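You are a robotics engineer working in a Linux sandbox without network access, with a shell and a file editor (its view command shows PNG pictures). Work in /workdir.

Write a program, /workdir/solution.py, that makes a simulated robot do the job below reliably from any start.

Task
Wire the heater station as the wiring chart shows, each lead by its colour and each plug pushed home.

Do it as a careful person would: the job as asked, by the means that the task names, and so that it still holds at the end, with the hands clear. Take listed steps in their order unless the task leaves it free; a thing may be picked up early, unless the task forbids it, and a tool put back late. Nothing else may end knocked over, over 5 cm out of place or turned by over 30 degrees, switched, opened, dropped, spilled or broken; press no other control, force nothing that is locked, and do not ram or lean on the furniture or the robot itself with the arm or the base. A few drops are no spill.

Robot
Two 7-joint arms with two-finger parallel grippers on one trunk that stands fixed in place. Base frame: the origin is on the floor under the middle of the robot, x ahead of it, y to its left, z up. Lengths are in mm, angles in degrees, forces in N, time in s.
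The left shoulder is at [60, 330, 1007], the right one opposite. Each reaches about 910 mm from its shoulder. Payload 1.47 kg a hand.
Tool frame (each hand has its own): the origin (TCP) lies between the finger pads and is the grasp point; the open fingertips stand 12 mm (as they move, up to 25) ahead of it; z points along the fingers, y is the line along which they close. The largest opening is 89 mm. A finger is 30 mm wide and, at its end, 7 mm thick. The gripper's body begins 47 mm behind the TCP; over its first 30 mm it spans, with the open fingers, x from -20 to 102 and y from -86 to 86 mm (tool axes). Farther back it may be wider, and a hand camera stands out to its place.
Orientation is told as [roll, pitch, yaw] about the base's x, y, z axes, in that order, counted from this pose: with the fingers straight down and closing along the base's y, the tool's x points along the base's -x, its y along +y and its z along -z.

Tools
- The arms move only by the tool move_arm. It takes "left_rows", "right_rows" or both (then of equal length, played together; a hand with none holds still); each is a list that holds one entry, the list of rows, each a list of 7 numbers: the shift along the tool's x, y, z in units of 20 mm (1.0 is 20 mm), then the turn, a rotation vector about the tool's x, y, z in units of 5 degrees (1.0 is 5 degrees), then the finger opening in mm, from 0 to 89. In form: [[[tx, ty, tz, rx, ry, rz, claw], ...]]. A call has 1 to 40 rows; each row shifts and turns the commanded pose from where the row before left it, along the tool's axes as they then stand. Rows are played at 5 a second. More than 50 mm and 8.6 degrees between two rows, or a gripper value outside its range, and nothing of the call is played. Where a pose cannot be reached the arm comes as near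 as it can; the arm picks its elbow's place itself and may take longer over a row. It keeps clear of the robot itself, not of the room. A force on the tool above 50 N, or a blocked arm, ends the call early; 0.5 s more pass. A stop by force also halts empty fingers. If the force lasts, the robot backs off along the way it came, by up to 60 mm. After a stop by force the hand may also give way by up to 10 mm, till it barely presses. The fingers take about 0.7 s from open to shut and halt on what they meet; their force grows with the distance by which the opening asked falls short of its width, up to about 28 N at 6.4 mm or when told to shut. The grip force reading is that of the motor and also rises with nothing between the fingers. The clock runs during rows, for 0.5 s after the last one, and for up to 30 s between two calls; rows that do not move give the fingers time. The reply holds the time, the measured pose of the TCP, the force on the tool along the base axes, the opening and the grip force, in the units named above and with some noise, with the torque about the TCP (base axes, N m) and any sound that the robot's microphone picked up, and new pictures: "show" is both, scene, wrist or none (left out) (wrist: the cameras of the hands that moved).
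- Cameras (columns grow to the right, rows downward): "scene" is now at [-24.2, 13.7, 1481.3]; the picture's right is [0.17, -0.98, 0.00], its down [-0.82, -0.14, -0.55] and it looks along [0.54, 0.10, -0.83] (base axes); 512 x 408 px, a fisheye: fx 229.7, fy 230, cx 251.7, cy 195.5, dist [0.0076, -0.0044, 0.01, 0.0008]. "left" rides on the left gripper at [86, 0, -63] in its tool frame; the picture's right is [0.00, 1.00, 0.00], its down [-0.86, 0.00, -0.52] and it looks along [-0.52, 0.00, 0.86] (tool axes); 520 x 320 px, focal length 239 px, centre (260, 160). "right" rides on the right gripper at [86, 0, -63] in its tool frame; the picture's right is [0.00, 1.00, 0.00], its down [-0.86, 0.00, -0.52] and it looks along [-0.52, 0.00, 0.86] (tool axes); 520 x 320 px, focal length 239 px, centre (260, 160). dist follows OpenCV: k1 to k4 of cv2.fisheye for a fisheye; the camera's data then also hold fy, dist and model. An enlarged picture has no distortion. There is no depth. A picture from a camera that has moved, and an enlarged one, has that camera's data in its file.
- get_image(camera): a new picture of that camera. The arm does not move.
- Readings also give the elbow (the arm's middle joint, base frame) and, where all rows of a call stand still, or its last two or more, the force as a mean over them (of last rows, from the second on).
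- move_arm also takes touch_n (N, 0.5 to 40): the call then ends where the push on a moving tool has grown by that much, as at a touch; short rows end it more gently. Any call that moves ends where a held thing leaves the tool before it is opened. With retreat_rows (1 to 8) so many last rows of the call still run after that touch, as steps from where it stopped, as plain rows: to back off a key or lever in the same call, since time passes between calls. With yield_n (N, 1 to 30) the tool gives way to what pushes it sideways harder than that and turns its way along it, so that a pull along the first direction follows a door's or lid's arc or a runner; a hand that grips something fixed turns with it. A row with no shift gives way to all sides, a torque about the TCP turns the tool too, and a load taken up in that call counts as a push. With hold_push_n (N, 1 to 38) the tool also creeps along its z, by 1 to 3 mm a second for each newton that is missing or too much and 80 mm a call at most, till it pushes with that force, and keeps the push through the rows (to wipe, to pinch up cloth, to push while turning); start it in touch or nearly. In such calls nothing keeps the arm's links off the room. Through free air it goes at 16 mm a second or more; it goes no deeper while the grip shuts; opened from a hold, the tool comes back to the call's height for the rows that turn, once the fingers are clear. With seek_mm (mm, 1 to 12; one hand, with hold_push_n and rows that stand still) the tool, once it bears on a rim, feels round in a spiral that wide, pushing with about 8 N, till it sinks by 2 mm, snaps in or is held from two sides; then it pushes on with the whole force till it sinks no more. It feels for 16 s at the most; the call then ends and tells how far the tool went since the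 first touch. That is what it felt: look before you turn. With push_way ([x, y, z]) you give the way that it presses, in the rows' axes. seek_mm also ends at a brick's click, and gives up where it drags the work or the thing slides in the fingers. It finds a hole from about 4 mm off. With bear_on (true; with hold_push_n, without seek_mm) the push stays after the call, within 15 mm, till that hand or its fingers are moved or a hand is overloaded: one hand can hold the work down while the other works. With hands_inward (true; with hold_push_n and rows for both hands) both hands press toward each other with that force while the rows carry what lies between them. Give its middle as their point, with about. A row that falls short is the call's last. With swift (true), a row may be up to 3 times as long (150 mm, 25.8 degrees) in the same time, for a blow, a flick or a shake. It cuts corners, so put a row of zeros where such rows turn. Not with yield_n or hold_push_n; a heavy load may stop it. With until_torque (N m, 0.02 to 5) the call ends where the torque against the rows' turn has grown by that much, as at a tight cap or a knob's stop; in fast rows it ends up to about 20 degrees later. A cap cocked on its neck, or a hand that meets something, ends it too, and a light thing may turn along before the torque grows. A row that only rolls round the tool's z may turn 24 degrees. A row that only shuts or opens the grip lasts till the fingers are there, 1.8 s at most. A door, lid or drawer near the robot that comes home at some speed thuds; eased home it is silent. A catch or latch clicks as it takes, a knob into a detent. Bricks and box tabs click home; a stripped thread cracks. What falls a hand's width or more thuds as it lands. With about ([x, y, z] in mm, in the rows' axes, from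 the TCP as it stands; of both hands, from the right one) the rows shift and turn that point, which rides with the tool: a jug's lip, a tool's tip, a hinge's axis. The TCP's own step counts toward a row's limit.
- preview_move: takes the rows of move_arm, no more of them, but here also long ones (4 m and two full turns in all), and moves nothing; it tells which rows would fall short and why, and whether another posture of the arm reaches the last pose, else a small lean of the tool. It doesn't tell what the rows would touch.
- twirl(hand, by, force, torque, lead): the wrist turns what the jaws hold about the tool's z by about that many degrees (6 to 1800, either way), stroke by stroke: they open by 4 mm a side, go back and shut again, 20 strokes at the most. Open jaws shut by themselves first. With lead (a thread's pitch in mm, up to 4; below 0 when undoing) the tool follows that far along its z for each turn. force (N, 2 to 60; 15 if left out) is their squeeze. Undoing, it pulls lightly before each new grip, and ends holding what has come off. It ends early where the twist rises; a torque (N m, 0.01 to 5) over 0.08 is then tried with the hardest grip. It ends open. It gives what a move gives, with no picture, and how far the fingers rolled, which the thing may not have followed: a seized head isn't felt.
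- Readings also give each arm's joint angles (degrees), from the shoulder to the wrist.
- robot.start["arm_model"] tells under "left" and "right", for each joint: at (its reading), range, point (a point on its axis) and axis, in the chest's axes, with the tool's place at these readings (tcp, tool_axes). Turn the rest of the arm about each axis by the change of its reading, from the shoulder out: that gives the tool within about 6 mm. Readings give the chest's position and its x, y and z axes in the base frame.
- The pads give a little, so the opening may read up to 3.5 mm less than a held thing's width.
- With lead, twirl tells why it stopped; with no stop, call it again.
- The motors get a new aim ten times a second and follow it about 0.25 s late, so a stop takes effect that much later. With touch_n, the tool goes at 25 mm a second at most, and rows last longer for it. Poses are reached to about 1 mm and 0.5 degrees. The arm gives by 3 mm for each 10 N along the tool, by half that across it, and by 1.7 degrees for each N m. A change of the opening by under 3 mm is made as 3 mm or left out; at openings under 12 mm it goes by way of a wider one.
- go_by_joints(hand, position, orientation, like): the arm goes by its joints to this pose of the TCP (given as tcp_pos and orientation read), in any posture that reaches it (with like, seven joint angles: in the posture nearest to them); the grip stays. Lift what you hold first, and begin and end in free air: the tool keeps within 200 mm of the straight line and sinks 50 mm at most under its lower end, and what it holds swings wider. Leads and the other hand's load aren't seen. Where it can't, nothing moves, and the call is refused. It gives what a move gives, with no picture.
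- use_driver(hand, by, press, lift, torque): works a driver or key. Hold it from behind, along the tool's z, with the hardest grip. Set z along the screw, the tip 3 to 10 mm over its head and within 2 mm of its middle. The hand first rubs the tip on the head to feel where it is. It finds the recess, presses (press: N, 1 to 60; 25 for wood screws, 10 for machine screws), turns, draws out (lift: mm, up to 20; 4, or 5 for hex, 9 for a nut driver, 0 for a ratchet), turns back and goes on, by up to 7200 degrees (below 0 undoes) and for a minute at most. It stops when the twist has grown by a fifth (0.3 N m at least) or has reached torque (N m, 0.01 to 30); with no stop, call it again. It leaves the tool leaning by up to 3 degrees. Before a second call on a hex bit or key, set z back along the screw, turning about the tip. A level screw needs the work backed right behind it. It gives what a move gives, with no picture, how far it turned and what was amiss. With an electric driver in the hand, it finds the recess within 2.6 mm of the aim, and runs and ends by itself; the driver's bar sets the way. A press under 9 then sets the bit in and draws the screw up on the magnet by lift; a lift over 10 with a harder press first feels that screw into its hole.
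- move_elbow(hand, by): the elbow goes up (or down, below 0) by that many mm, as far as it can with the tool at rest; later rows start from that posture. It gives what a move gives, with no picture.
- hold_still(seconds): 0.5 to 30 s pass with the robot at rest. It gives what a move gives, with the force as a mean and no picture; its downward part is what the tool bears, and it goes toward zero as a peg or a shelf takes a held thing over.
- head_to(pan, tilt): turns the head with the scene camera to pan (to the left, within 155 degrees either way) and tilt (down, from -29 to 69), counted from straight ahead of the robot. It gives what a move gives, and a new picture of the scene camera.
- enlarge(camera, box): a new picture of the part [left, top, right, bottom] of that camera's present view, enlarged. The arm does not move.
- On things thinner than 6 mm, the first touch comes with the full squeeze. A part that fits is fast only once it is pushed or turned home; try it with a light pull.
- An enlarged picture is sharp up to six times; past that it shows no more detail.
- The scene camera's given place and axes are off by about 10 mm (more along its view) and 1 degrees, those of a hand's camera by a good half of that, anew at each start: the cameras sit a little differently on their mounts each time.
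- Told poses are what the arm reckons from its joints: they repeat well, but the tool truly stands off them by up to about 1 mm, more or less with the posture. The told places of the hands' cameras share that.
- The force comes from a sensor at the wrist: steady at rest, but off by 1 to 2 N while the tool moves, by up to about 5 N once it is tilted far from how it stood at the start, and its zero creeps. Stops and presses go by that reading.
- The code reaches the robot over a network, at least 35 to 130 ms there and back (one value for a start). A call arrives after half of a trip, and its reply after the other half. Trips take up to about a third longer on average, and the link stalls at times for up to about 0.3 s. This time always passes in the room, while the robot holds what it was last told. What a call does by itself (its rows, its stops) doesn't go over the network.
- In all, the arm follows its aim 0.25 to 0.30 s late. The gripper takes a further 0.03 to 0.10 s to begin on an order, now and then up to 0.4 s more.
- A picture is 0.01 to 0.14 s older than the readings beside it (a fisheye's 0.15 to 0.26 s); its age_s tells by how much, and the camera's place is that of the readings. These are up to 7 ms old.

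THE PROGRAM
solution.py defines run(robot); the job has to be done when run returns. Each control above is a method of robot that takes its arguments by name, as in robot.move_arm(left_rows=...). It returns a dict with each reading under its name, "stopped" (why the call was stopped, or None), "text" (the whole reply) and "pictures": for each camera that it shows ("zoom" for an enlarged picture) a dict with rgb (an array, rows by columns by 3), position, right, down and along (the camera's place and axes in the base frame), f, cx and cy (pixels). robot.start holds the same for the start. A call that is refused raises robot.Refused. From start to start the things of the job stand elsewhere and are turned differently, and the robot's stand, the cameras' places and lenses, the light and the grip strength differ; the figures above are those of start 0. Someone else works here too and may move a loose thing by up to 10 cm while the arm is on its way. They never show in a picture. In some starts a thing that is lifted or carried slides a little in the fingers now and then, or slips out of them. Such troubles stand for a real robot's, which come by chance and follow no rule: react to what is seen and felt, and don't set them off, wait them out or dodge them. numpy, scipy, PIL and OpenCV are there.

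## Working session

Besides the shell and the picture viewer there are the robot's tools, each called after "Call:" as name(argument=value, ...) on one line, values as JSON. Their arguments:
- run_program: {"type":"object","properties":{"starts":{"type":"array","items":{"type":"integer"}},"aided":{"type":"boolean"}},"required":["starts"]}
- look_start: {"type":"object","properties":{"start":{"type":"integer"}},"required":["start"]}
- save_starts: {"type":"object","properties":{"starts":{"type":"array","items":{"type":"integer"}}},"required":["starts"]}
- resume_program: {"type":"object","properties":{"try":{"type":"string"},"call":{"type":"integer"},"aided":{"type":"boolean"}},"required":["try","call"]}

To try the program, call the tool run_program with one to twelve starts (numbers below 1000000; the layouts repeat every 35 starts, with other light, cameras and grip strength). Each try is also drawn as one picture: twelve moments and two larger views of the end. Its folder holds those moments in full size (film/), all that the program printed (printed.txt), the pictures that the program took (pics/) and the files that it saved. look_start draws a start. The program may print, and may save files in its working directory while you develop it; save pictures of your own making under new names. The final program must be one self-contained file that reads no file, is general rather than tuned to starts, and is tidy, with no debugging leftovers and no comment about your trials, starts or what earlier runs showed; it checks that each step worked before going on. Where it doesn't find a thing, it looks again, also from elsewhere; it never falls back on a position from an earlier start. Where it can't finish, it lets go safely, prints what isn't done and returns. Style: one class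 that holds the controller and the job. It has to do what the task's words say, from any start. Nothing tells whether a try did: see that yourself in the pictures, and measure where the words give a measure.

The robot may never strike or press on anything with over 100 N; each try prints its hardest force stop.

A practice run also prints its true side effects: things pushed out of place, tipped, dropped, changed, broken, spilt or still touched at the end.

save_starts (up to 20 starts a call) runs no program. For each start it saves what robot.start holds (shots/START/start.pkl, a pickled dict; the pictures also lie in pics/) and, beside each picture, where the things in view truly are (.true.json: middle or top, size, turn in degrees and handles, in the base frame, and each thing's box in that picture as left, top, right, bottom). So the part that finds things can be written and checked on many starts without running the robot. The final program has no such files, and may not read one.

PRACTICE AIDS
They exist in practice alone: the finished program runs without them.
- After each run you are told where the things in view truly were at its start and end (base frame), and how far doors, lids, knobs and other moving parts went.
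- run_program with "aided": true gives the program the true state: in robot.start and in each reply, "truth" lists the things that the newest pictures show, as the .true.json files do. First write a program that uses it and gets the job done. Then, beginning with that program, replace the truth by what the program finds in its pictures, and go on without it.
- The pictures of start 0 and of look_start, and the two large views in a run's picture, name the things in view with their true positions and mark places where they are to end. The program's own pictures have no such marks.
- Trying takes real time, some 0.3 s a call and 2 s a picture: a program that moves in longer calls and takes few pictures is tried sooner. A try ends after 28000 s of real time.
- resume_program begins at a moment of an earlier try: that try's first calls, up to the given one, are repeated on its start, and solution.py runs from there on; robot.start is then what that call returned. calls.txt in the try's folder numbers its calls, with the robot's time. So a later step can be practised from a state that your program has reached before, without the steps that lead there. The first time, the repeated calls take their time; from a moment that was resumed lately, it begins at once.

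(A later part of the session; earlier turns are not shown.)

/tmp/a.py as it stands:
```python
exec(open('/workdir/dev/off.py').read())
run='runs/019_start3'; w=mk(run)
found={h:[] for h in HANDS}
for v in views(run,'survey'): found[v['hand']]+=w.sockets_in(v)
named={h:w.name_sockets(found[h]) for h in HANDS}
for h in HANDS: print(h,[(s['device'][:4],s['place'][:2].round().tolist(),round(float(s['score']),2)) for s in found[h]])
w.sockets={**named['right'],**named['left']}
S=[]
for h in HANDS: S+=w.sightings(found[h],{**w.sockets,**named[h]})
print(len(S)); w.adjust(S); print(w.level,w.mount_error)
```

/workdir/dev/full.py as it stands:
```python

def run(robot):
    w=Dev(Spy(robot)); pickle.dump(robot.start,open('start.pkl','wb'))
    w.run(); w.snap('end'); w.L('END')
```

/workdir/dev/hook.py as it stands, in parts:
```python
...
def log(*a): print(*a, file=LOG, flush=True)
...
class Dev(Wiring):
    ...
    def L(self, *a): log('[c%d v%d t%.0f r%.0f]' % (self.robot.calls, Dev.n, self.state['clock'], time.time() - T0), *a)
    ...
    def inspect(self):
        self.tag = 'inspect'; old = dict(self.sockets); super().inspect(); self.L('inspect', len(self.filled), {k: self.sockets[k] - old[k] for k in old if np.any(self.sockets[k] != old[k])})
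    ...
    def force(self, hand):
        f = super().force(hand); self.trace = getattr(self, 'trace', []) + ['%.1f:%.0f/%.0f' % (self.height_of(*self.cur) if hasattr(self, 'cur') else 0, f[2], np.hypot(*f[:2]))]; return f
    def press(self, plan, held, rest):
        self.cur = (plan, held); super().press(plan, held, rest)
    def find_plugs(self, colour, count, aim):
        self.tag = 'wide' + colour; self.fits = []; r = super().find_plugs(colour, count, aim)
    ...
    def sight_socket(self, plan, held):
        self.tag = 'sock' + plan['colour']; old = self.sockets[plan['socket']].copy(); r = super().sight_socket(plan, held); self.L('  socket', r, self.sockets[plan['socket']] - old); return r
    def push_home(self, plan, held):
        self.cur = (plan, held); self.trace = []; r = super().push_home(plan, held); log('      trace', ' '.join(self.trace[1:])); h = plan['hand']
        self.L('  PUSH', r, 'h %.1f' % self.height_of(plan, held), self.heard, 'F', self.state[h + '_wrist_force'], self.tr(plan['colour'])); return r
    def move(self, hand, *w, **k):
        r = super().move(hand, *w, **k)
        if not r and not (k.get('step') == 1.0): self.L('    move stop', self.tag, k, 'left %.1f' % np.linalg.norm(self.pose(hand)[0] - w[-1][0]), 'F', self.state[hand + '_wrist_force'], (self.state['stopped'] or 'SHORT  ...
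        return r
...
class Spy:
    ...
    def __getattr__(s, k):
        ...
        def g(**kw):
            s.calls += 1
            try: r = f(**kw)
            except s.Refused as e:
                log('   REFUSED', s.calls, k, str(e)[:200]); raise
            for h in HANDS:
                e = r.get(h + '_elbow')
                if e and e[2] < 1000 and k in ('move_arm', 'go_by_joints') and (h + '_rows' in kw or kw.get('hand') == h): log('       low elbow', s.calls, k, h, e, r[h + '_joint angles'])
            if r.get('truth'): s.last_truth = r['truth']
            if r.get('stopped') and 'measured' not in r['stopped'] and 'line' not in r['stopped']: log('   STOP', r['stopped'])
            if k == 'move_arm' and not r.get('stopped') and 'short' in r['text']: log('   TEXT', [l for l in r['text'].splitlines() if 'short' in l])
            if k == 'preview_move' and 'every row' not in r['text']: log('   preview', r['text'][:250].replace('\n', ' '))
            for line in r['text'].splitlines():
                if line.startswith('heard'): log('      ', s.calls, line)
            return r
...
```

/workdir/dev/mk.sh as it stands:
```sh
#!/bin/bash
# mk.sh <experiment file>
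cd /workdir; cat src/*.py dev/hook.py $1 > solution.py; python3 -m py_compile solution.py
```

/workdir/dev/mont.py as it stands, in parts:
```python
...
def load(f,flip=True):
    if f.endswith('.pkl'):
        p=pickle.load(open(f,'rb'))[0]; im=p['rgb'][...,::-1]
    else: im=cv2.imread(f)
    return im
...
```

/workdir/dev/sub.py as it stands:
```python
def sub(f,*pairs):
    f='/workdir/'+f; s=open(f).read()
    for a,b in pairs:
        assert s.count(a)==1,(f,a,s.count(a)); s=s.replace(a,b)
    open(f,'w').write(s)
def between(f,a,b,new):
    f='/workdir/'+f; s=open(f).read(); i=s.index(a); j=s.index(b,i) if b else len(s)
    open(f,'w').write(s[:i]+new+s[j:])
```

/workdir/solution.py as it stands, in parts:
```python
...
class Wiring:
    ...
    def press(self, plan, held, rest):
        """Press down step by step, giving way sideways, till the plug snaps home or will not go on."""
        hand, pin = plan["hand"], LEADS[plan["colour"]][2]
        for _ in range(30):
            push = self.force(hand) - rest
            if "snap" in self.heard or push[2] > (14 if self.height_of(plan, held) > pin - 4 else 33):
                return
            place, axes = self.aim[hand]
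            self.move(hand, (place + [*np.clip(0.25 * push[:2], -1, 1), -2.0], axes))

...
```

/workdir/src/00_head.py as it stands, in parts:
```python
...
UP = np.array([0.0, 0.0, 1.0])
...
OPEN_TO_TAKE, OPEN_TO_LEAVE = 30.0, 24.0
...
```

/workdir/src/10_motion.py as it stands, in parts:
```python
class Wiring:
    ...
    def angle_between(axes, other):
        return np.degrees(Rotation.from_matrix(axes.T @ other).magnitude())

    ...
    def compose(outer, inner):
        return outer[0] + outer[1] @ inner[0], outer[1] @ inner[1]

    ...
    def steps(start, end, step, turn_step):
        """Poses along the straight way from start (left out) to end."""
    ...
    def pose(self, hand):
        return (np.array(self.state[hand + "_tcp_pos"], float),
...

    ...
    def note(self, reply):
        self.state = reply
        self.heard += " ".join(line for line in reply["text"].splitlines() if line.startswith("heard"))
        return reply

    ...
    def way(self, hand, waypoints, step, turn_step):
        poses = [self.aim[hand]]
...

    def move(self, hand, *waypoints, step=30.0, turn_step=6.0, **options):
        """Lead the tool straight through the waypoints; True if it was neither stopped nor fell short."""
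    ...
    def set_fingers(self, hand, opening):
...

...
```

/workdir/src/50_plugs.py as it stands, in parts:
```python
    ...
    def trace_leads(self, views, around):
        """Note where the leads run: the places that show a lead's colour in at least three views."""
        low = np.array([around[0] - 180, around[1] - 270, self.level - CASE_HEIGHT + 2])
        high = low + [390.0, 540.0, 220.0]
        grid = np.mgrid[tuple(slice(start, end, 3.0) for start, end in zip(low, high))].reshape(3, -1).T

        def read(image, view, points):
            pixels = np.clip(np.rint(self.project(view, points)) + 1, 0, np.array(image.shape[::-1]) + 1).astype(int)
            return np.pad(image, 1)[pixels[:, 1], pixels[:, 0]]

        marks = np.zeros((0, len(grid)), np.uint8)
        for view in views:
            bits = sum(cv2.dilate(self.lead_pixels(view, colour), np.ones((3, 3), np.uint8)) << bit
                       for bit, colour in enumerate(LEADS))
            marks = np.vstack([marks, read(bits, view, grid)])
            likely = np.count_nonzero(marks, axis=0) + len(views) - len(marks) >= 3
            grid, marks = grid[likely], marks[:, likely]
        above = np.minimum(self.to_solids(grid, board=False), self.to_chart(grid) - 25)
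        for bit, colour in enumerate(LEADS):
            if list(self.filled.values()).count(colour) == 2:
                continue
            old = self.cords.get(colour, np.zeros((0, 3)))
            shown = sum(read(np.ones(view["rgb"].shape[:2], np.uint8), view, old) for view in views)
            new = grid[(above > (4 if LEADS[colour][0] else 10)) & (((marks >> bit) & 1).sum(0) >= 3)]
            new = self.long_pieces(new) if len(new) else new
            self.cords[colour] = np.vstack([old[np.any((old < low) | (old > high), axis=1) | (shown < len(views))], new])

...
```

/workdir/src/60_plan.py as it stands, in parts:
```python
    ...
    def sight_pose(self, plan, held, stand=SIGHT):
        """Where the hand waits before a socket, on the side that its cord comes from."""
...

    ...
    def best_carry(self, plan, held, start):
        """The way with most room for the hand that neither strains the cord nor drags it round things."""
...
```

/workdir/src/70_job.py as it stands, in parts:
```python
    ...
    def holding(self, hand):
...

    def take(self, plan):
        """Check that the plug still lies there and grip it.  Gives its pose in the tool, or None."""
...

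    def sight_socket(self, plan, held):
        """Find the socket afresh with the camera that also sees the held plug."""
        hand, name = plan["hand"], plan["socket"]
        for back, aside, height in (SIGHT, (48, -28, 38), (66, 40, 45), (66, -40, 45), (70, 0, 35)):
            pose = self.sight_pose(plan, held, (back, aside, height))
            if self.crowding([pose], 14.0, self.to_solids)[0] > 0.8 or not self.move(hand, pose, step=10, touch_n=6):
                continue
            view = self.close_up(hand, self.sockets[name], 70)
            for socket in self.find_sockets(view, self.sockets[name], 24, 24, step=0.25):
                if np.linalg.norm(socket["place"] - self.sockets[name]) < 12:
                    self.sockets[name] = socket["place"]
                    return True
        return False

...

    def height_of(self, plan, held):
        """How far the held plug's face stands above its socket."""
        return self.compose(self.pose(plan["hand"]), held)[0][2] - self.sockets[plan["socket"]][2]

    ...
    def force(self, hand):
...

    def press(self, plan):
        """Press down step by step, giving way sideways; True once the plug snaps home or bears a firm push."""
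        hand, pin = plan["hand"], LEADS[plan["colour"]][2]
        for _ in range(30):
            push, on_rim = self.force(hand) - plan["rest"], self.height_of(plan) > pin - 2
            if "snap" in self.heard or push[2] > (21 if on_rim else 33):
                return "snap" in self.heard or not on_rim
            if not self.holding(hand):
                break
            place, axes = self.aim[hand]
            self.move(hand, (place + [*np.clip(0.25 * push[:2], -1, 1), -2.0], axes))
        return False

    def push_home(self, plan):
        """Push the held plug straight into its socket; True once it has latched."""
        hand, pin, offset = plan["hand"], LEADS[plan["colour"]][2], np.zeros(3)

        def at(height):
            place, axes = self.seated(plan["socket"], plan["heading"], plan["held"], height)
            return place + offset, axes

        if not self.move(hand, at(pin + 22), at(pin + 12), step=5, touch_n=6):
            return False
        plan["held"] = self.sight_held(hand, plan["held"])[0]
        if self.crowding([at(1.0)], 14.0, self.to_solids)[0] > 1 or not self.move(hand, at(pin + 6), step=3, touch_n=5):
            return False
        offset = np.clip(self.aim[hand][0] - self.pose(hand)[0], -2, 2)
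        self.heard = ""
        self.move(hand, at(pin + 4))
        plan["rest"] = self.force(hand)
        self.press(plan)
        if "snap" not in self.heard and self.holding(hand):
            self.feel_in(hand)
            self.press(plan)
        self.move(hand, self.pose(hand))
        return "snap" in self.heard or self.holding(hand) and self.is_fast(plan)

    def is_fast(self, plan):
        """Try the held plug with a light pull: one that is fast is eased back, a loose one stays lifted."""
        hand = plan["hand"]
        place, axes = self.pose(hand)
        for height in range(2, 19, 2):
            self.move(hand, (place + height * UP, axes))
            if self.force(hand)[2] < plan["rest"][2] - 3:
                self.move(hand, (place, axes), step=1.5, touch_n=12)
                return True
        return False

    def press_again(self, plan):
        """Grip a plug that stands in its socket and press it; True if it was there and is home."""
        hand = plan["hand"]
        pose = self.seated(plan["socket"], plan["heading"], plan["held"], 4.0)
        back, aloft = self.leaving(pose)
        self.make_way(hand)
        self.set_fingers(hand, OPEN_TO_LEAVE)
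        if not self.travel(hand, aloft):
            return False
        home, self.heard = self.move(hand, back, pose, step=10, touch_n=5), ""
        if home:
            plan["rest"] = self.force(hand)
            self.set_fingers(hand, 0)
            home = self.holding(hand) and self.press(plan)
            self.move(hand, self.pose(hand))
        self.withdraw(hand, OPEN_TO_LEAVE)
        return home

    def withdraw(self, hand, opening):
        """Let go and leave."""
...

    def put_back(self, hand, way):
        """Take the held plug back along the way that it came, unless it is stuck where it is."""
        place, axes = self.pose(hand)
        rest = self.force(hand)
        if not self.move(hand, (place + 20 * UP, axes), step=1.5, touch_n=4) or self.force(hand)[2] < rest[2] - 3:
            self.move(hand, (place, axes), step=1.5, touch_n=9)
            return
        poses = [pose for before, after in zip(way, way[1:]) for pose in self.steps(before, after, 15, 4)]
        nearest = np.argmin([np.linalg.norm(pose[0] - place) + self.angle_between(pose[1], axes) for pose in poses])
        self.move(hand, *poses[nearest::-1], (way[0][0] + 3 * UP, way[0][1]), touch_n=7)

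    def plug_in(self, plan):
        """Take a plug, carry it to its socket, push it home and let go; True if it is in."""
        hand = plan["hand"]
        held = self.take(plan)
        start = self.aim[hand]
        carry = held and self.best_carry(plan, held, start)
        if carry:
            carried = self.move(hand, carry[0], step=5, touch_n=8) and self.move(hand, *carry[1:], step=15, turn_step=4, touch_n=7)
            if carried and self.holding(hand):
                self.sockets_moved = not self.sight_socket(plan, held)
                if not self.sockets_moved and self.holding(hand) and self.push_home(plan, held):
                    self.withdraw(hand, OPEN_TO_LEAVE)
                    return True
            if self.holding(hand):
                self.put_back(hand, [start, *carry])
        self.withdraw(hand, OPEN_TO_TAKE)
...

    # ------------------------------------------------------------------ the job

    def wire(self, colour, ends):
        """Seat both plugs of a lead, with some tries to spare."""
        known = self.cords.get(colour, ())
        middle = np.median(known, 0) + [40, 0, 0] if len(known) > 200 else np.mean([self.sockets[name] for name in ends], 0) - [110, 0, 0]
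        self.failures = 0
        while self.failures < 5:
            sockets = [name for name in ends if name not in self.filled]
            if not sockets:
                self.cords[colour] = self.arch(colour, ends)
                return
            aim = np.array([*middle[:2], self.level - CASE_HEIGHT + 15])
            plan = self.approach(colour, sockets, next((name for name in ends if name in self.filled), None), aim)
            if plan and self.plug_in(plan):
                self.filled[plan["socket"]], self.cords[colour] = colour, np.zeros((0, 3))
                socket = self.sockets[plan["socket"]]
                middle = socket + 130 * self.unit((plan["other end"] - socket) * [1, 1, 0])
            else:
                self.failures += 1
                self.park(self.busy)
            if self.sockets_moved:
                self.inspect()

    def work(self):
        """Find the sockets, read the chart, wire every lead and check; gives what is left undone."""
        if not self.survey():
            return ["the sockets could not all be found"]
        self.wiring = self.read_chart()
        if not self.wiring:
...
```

```bash
cd /workdir; python3 - <<'E'
import sys; sys.path.insert(0,'/workdir/dev')
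from sub import *
f='src/70_job.py'
sub(f,('''    def height_of(self, plan, held):''','''    def height_of(self, plan):'''),
('''self.compose(self.pose(plan["hand"]), held)[0][2] -''','''self.compose(self.pose(plan["hand"]), plan["held"])[0][2] -'''),
('''    def sight_socket(self, plan, held):''','''    def sight_socket(self, plan):'''),
('''self.sight_pose(plan, held, (back, aside, height))''','''self.sight_pose(plan, plan["held"], (back, aside, height))'''),
('''giving way sideways; True once the plug snaps home or bears a firm push."""''','''giving way sideways, till the plug snaps home or will not go on."""'''),
('''            if "snap" in self.heard or push[2] > (21 if on_rim else 33):
                return "snap" in self.heard or not on_rim
            if not self.holding(hand):
                break
''','''            if "snap" in self.heard or push[2] > (21 if on_rim else 33) or not self.holding(hand):
                return
'''),
('''-2.0], axes))
        return False
''','''-2.0], axes))
'''),
('''        self.move(hand, self.pose(hand))
        return "snap" in self.heard or self.holding(hand) and self.is_fast(plan)
''','''        fast = "snap" in self.heard or (self.holding(hand) and self.is_fast(plan))
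        self.move(hand, self.pose(hand))
        return fast
'''),
('''one that is fast is eased back, a loose''','''one that is fast is pressed back, a loose'''),
('''                self.move(hand, (place, axes), step=1.5, touch_n=12)
''','''                self.press(plan)
'''),
('''True if it was there and is home."""''','''True if it snaps home."""'''),
('''        home, self.heard = self.move(hand, back, pose, step=10, touch_n=5), ""
        if home:
            plan["rest"] = self.force(hand)
            self.set_fingers(hand, 0)
            home = self.holding(hand) and self.press(plan)
            self.move(hand, self.pose(hand))
        self.withdraw(hand, OPEN_TO_LEAVE)
        return home
''','''        self.heard = ""
        if self.move(hand, back, pose, step=10, touch_n=5):
            plan["rest"] = self.force(hand)
            self.set_fingers(hand, 0)
            self.press(plan)
            self.move(hand, self.pose(hand))
        self.withdraw(hand, OPEN_TO_LEAVE)
        return "snap" in self.heard
'''),
('''self.filled[plan["socket"]], self.cords[colour] = colour, np.zeros((0, 3))''','''self.filled[plan["socket"]], self.cords[colour] = plan, np.zeros((0, 3))'''),
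('''            self.inspect()
            if len(self.filled) == len(self.sockets):
''','''            self.inspect()
            if self.popped:
                self.popped = False
                for plan in self.filled.values():
                    self.press_again(plan)
            if len(self.filled) == len(self.sockets):
'''))
between(f,'    def put_back','    # ------------------------------------------------------------------ the job','''    def put_back(self, hand, way):
        """Take the held plug back along the way that it came."""
        place, axes = self.pose(hand)
        poses = [pose for before, after in zip(way, way[1:]) for pose in self.steps(before, after, 15, 4)]
        nearest = np.argmin([np.linalg.norm(pose[0] - place) + self.angle_between(pose[1], axes) for pose in poses])
        self.move(hand, (place + 15 * UP, axes), *poses[nearest::-1], (way[0][0] + 3 * UP, way[0][1]), touch_n=7)

    def plug_in(self, plan):
        """Take a plug, carry it to its socket, push it home and let go; True if it is in."""
        hand, plan["held"] = plan["hand"], self.take(plan)
        start = self.aim[hand]
        carry = plan["held"] and self.best_carry(plan, plan["held"], start)
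        if carry:
            carried = self.move(hand, carry[0], step=5, touch_n=8) and self.move(hand, *carry[1:], step=15, turn_step=4, touch_n=7)
            if carried and self.holding(hand):
                self.sockets_moved = not self.sight_socket(plan)
                if not self.sockets_moved and self.holding(hand) and self.push_home(plan):
                    self.withdraw(hand, OPEN_TO_LEAVE)
                    return True
            if self.holding(hand):
                self.put_back(hand, [start, *carry])
        lost_in_socket = "rest" in plan and not self.holding(hand)
        self.withdraw(hand, OPEN_TO_TAKE)
        return lost_in_socket and self.press_again(plan)

''')
sub('src/50_plugs.py',('''if list(self.filled.values()).count(colour) == 2:''','''if sum(plan["colour"] == colour for plan in self.filled.values()) == 2:'''))
sub('src/10_motion.py',('''        self.heard += " ".join(line for line in reply["text"].splitlines() if line.startswith("heard"))
''','''        sounds = " ".join(line for line in reply["text"].splitlines() if line.startswith("heard"))
        self.heard += sounds
        self.popped |= "pop" in sounds
'''),('''        self.heard = ""
''','''        self.heard = ""
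        self.popped = False
'''))
sub('dev/hook.py',("self.height_of(*self.cur)","self.height_of(self.cur)"),
("""    def press(self, plan, held, rest):
        self.cur = (plan, held); super().press(plan, held, rest)
""","""    def press(self, plan):
        self.cur = plan; super().press(plan)
    def press_again(self, plan):
        self.trace = []; r = super().press_again(plan); self.L('  AGAIN', plan['socket'], r, ' '.join(self.trace)); return r
"""),
("def sight_socket(self, plan, held):","def sight_socket(self, plan):"),("super().sight_socket(plan, held)","super().sight_socket(plan)"),
("def push_home(self, plan, held):","def push_home(self, plan):"),("self.cur = (plan, held); self.trace = []; r = super().push_home(plan, held)","self.cur = plan; self.trace = []; r = super().push_home(plan)"),("self.height_of(plan, held)","self.height_of(plan)"),
("'SHORT ' + self.state['text'][:100]","'SHORT'"))
E
python3 /tmp/a.py | tail -2
cat > dev/brief.sh <<'E'
#!/bin/bash
# brief.sh <run prefix>: only what went off the usual way
for d in /workdir/runs/$1*; do echo "$(basename $d): takes $(grep -c ' take ' $d/log.txt) approaches $(grep -c '=== ' $d/log.txt) home $(grep -c 'PUSH True' $d/log.txt) $(tail -1 $d/log.txt | cut -c1-60)"
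grep -v "pre-grasp\|closer c\|socket True\|taken p\|found\|survey True\|  held \|trace \|PUSH True\|heard: snap$\|=== \| take \|chart {'r': \['pow1', 'con0'\], 'w': \['pow0', 'jar0'\], 'g': \['con1', 'hea0'\], 'y': \['con2', 'coi0'\], 'b': \['con3', 'wan0'\]}\|END\|inspect 10 {}" $d/log.txt | cut -c1-170 | head -${2:-8}; done
E
chmod +x dev/brief.sh; dev/brief.sh 019_start30; dev/brief.sh 019_start8; dev/brief.sh 019_start5;  dev/brief.sh 019_start21; grep -h " take " runs/019*/log.txt | grep -o "cost': [0-9.]*" | cut -c8- | tr '\n' ' '
```

```text
22
787.3096779271713 {'left': array([-0.5,  0.7,  1.8, -0.1, -0.2, -0.1]), 'right': array([ 1.6, -0.2, -2.3, -0.1,  0.2,  0. ])}
019_start30: takes 10 approaches 10 home 10 [c501 v119 t1010 r1953] END
       low elbow 97 move_arm left [121.0, 39.2, 990.1] [87.8, 89.8, -69.4, 108.7, 45.6, -2.9, 50.3]
       low elbow 99 move_arm left [115.0, 41.1, 962.1] [88.9, 95.5, -71.0, 107.8, 47.0, -2.0, 53.9]
       low elbow 100 move_arm left [116.1, 41.1, 960.0] [88.8, 95.8, -70.7, 107.7, 47.1, -2.1, 54.1]
       low elbow 101 move_arm left [115.8, 42.0, 958.0] [88.8, 96.1, -70.7, 107.6, 47.2, -2.1, 54.3]
       low elbow 102 move_arm left [116.0, 42.2, 956.0] [88.8, 96.6, -70.8, 107.4, 47.3, -2.1, 54.6]
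       low elbow 103 move_arm left [115.9, 42.1, 955.0] [88.8, 96.9, -70.8, 107.2, 47.3, -1.9, 54.8]
       low elbow 104 move_arm left [115.8, 43.0, 952.9] [88.8, 97.3, -70.9, 107.1, 47.4, -1.8, 55.1]
       low elbow 105 move_arm left [115.1, 42.9, 952.0] [88.9, 97.5, -71.0, 107.0, 47.5, -1.7, 55.2]
019_start8: takes 10 approaches 10 home 10 [c497 v119 t998 r1920] END
       low elbow 475 move_arm right [178.1, -57.2, 999.9] [76.1, 87.9, -69.5, 118.1, 4.9, -41.0, 79.6]
       low elbow 476 move_arm right [178.1, -57.2, 999.0] [76.1, 87.9, -69.4, 118.0, 5.0, -41.0, 79.6]
       low elbow 477 move_arm right [178.2, -56.9, 996.9] [76.2, 88.4, -69.4, 117.9, 5.6, -41.1, 79.6]
       low elbow 478 move_arm right [178.1, -57.1, 996.0] [76.2, 88.6, -69.3, 117.9, 6.0, -41.1, 79.6]
       low elbow 479 move_arm right [178.0, -56.9, 994.2] [76.2, 88.8, -69.2, 117.9, 6.3, -41.3, 79.6]
       low elbow 480 move_arm right [177.0, -57.0, 991.9] [76.3, 89.2, -69.2, 117.8, 6.9, -41.4, 79.6]
       low elbow 481 move_arm right [178.2, -57.0, 991.1] [76.1, 89.5, -69.0, 117.5, 6.9, -41.2, 79.6]
       low elbow 482 move_arm right [176.1, -57.1, 987.0] [76.6, 90.4, -69.8, 117.6, 6.1, -40.9, 81.2]
019_start5: takes 10 approaches 10 home 10 [c485 v125 t1000 r1909] END
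       low elbow 371 move_arm right [50.8, -33.1, 997.0] [101.2, 88.3, -69.5, 107.4, 152.6, -3.8, -57.0]
       low elbow 373 move_arm right [49.1, -34.8, 968.0] [101.9, 94.2, -70.2, 105.9, 155.4, -4.4, -54.6]
       low elbow 374 move_arm right [48.9, -34.9, 966.7] [101.8, 94.4, -70.2, 105.8, 155.5, -4.5, -54.5]
       low elbow 375 move_arm right [48.0, -36.0, 965.1] [102.0, 94.7, -70.0, 105.8, 155.6, -4.5, -54.3]
       low elbow 376 move_arm right [49.1, -36.2, 963.0] [101.9, 95.2, -70.0, 105.5, 155.8, -4.5, -54.0]
       low elbow 377 move_arm right [48.9, -36.2, 962.0] [101.9, 95.4, -70.0, 105.4, 155.8, -4.5, -53.9]
       low elbow 378 move_arm right [49.0, -35.9, 960.0] [101.9, 95.6, -69.9, 105.4, 155.9, -4.6, -53.7]
       low elbow 379 move_arm right [48.1, -36.9, 958.9] [101.9, 96.0, -69.9, 105.2, 156.1, -4.7, -53.5]
019_start21: takes 10 approaches 10 home 10 [c501 v119 t1042 r1936] END
       low elbow 98 move_arm left [62.0, 33.9, 974.0] [99.3, 93.0, -70.8, 117.7, 33.2, -0.4, 68.7]
       low elbow 99 move_arm left [61.9, 34.0, 972.9] [99.2, 93.2, -70.6, 117.7, 33.3, -0.5, 68.9]
       low elbow 100 move_arm left [61.8, 33.9, 970.9] [99.2, 93.5, -70.5, 117.5, 33.4, -0.5, 69.0]
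       low elbow 101 move_arm left [62.1, 35.2, 968.9] [99.2, 93.9, -70.5, 117.4, 33.5, -0.5, 69.3]
       low elbow 102 move_arm left [63.0, 34.9, 968.1] [99.1, 94.1, -70.4, 117.3, 33.6, -0.5, 69.4]
       low elbow 103 move_arm left [61.9, 35.2, 967.1] [99.2, 94.4, -70.4, 117.2, 33.6, -0.4, 69.6]
       low elbow 104 move_arm left [62.1, 35.0, 966.1] [99.2, 94.6, -70.4, 117.2, 33.7, -0.4, 69.7]
       low elbow 105 move_arm left [62.0, 35.0, 964.1] [99.3, 94.9, -70.4, 117.1, 33.8, -0.3, 69.9]
1.12 0.27 3.32 0.33 3.11 2.4 0.56 0.55 1.6 0.95 0.89 0.19 1.24 2.22 2.6 3.15 0.74 0.11 1.61 0.8 0.93 0.23 1.19 0.87 2.65 3.18 0.75 0.2 1.43 1.2 1.31 0.14 1.24 0.25 2.8 2.12 0.4 0.3 1.56 0.51 1.33 0.15 3.29 0.03 2.57 2.98 0.35 0.31 1.41 0.81 
```

```bash
cd /workdir; ls runs/019_start5/film | tr '\n' ' '; grep -B3 -m1 "low elbow" runs/019_start5/log.txt | cut -c1-200; for s in 15 21 30 5 8; do grep "low elbow\| take " runs/019_start$s/log.txt | awk '/take/{t=$0; n=0; next} {if(n++==0) print substr(t,index(t,"hand")-1,110), "|", $3,$6,$7,$8}' ; done | cut -c1-190; python3 -c "
import pickle,numpy as np
s=pickle.load(open('runs/019_start5/start.pkl','rb')); print(s['arm_model']['right']['range'], np.round(s['arm_model']['right']['point']).tolist())"
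```

```text
00_0s.png 01_30s.png 02_93s.png 03_132s.png 04_171s.png 05_226s.png 06_319s.png 07_404s.png 08_501s.png 09_627s.png 10_874s.png 11_1000s.png [c363 v97 t752 r1334]   pre-grasp 0.92 c[ 545.2 -401.3  761.6] yaw -142 pitch 27.7 roll -1  ERR [-0.6 -0.8 -0.9] tilt 62/63
[c366 v97 t758 r1340]   taken p[-18.3  -0.   23.6] lean 17.9 skew 0.0 roll 0 gap 13.1
[c370 v98 t776 r1397]   socket True [ 0.5 -0.5  0. ]
       low elbow 371 move_arm right [50.8, -33.1, 997.0] [101.2, 88.3, -69.5, 107.4, 152.6, -3.8, -57.0]
'hand': 'left', 'lean': 18.0, 'roll': 6.9, 'socket': ('controller', 0), 'heading': 20.0} c[594.  350.2 762.9]  | 98 [62.0, 33.9, 974.0]
'hand': 'right', 'lean': 18.0, 'roll': -3.5, 'socket': ('controller', 2), 'heading': 0.0} c[ 575.6 -273.7  761 | 395 [86.1, -33.9, 997.9]
'hand': 'left', 'lean': 18.0, 'roll': 8.31, 'socket': ('controller', 0), 'heading': 20.0} c[648.8 368.4 763.4] | 97 [121.0, 39.2, 990.1]
'hand': 'right', 'lean': 18.0, 'roll': -99.86, 'socket': ('controller', 2), 'heading': 0.0} c[ 624.1 -253.5  7 | 382 [126.0, -40.9, 985.9]
'hand': 'right', 'lean': 18.0, 'roll': -5.77, 'socket': ('controller', 3), 'heading': 0.0} c[610.6 -18.3 762.9 | 471 [131.0, -40.9, 989.1]
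'hand': 'right', 'lean': 18.0, 'roll': -99.61, 'socket': ('controller', 2), 'heading': -10.0} c[ 544.6 -400.9  | 371 [50.8, -33.1, 997.0]
'hand': 'right', 'lean': 18.0, 'roll': -81.4, 'socket': ('controller', 3), 'heading': 0.0} c[ 614.7 -170.   76 | 475 [178.1, -57.2, 999.9]
[[-175.0, 175.0], [-116.0, 118.0], [-175.0, 175.0], [-3.0, 181.0], [-175.0, 175.0], [-95.0, 178.0], [-175.0, 175.0]] [[60.0, -330.0, 0.0], [60.0, -330.0, 0.0], [8.0, -522.0, 215.0], [48.0, -503.0, 242.0], [326.0, -309.0, 335.0], [326.0, -309.0, 335.0], [383.0, -259.0, 238.0]]
```

View /workdir/runs/019_start5/film.png

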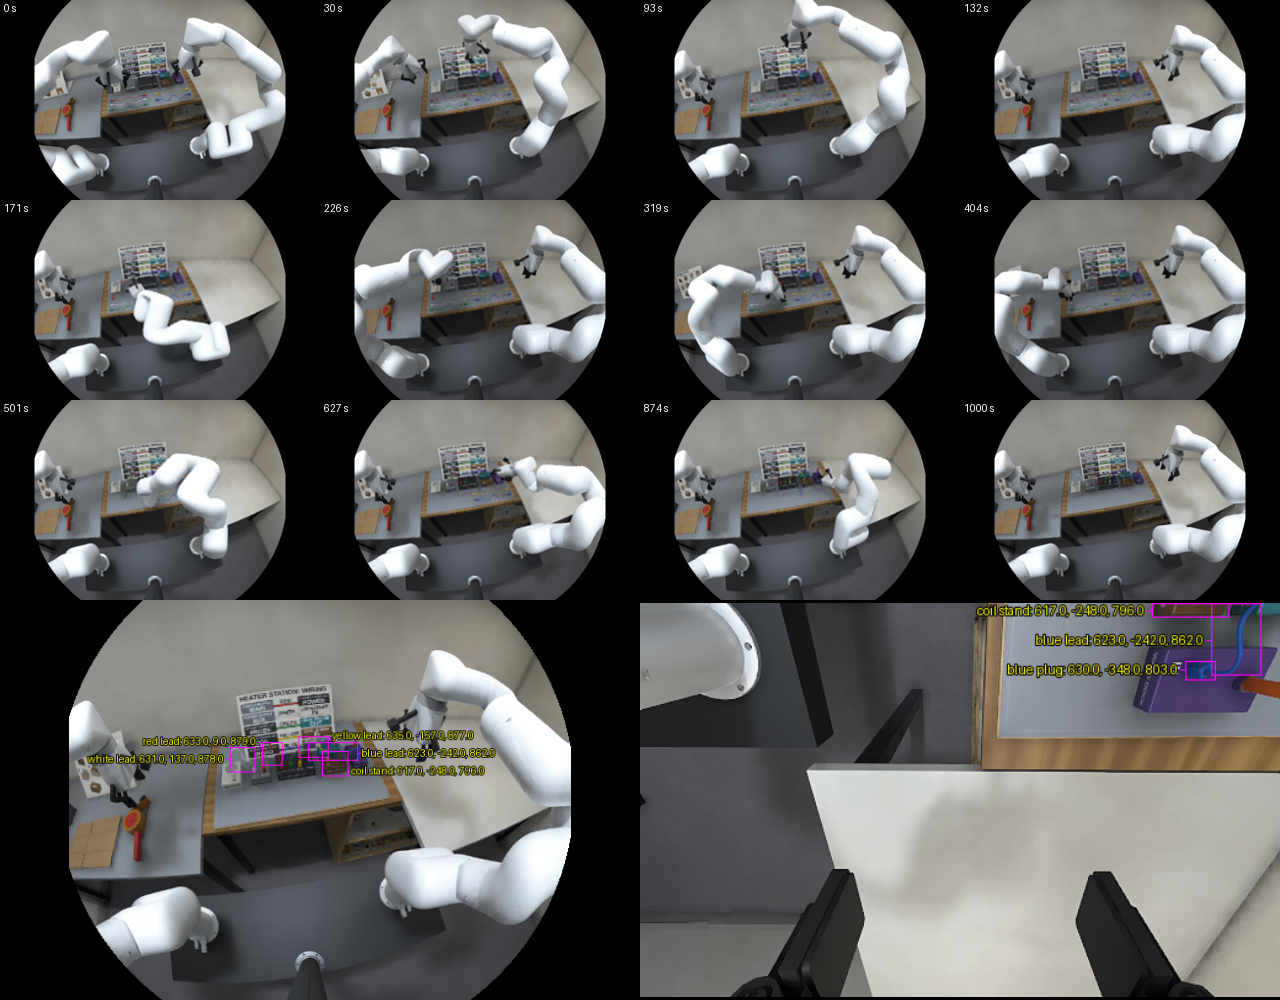

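```bash
cd /workdir; sed -i 's/e\[2\] < 1000 and/e[2] < 900 and/' dev/hook.py; dev/mk.sh dev/full.py
```

```text
(no output)
```

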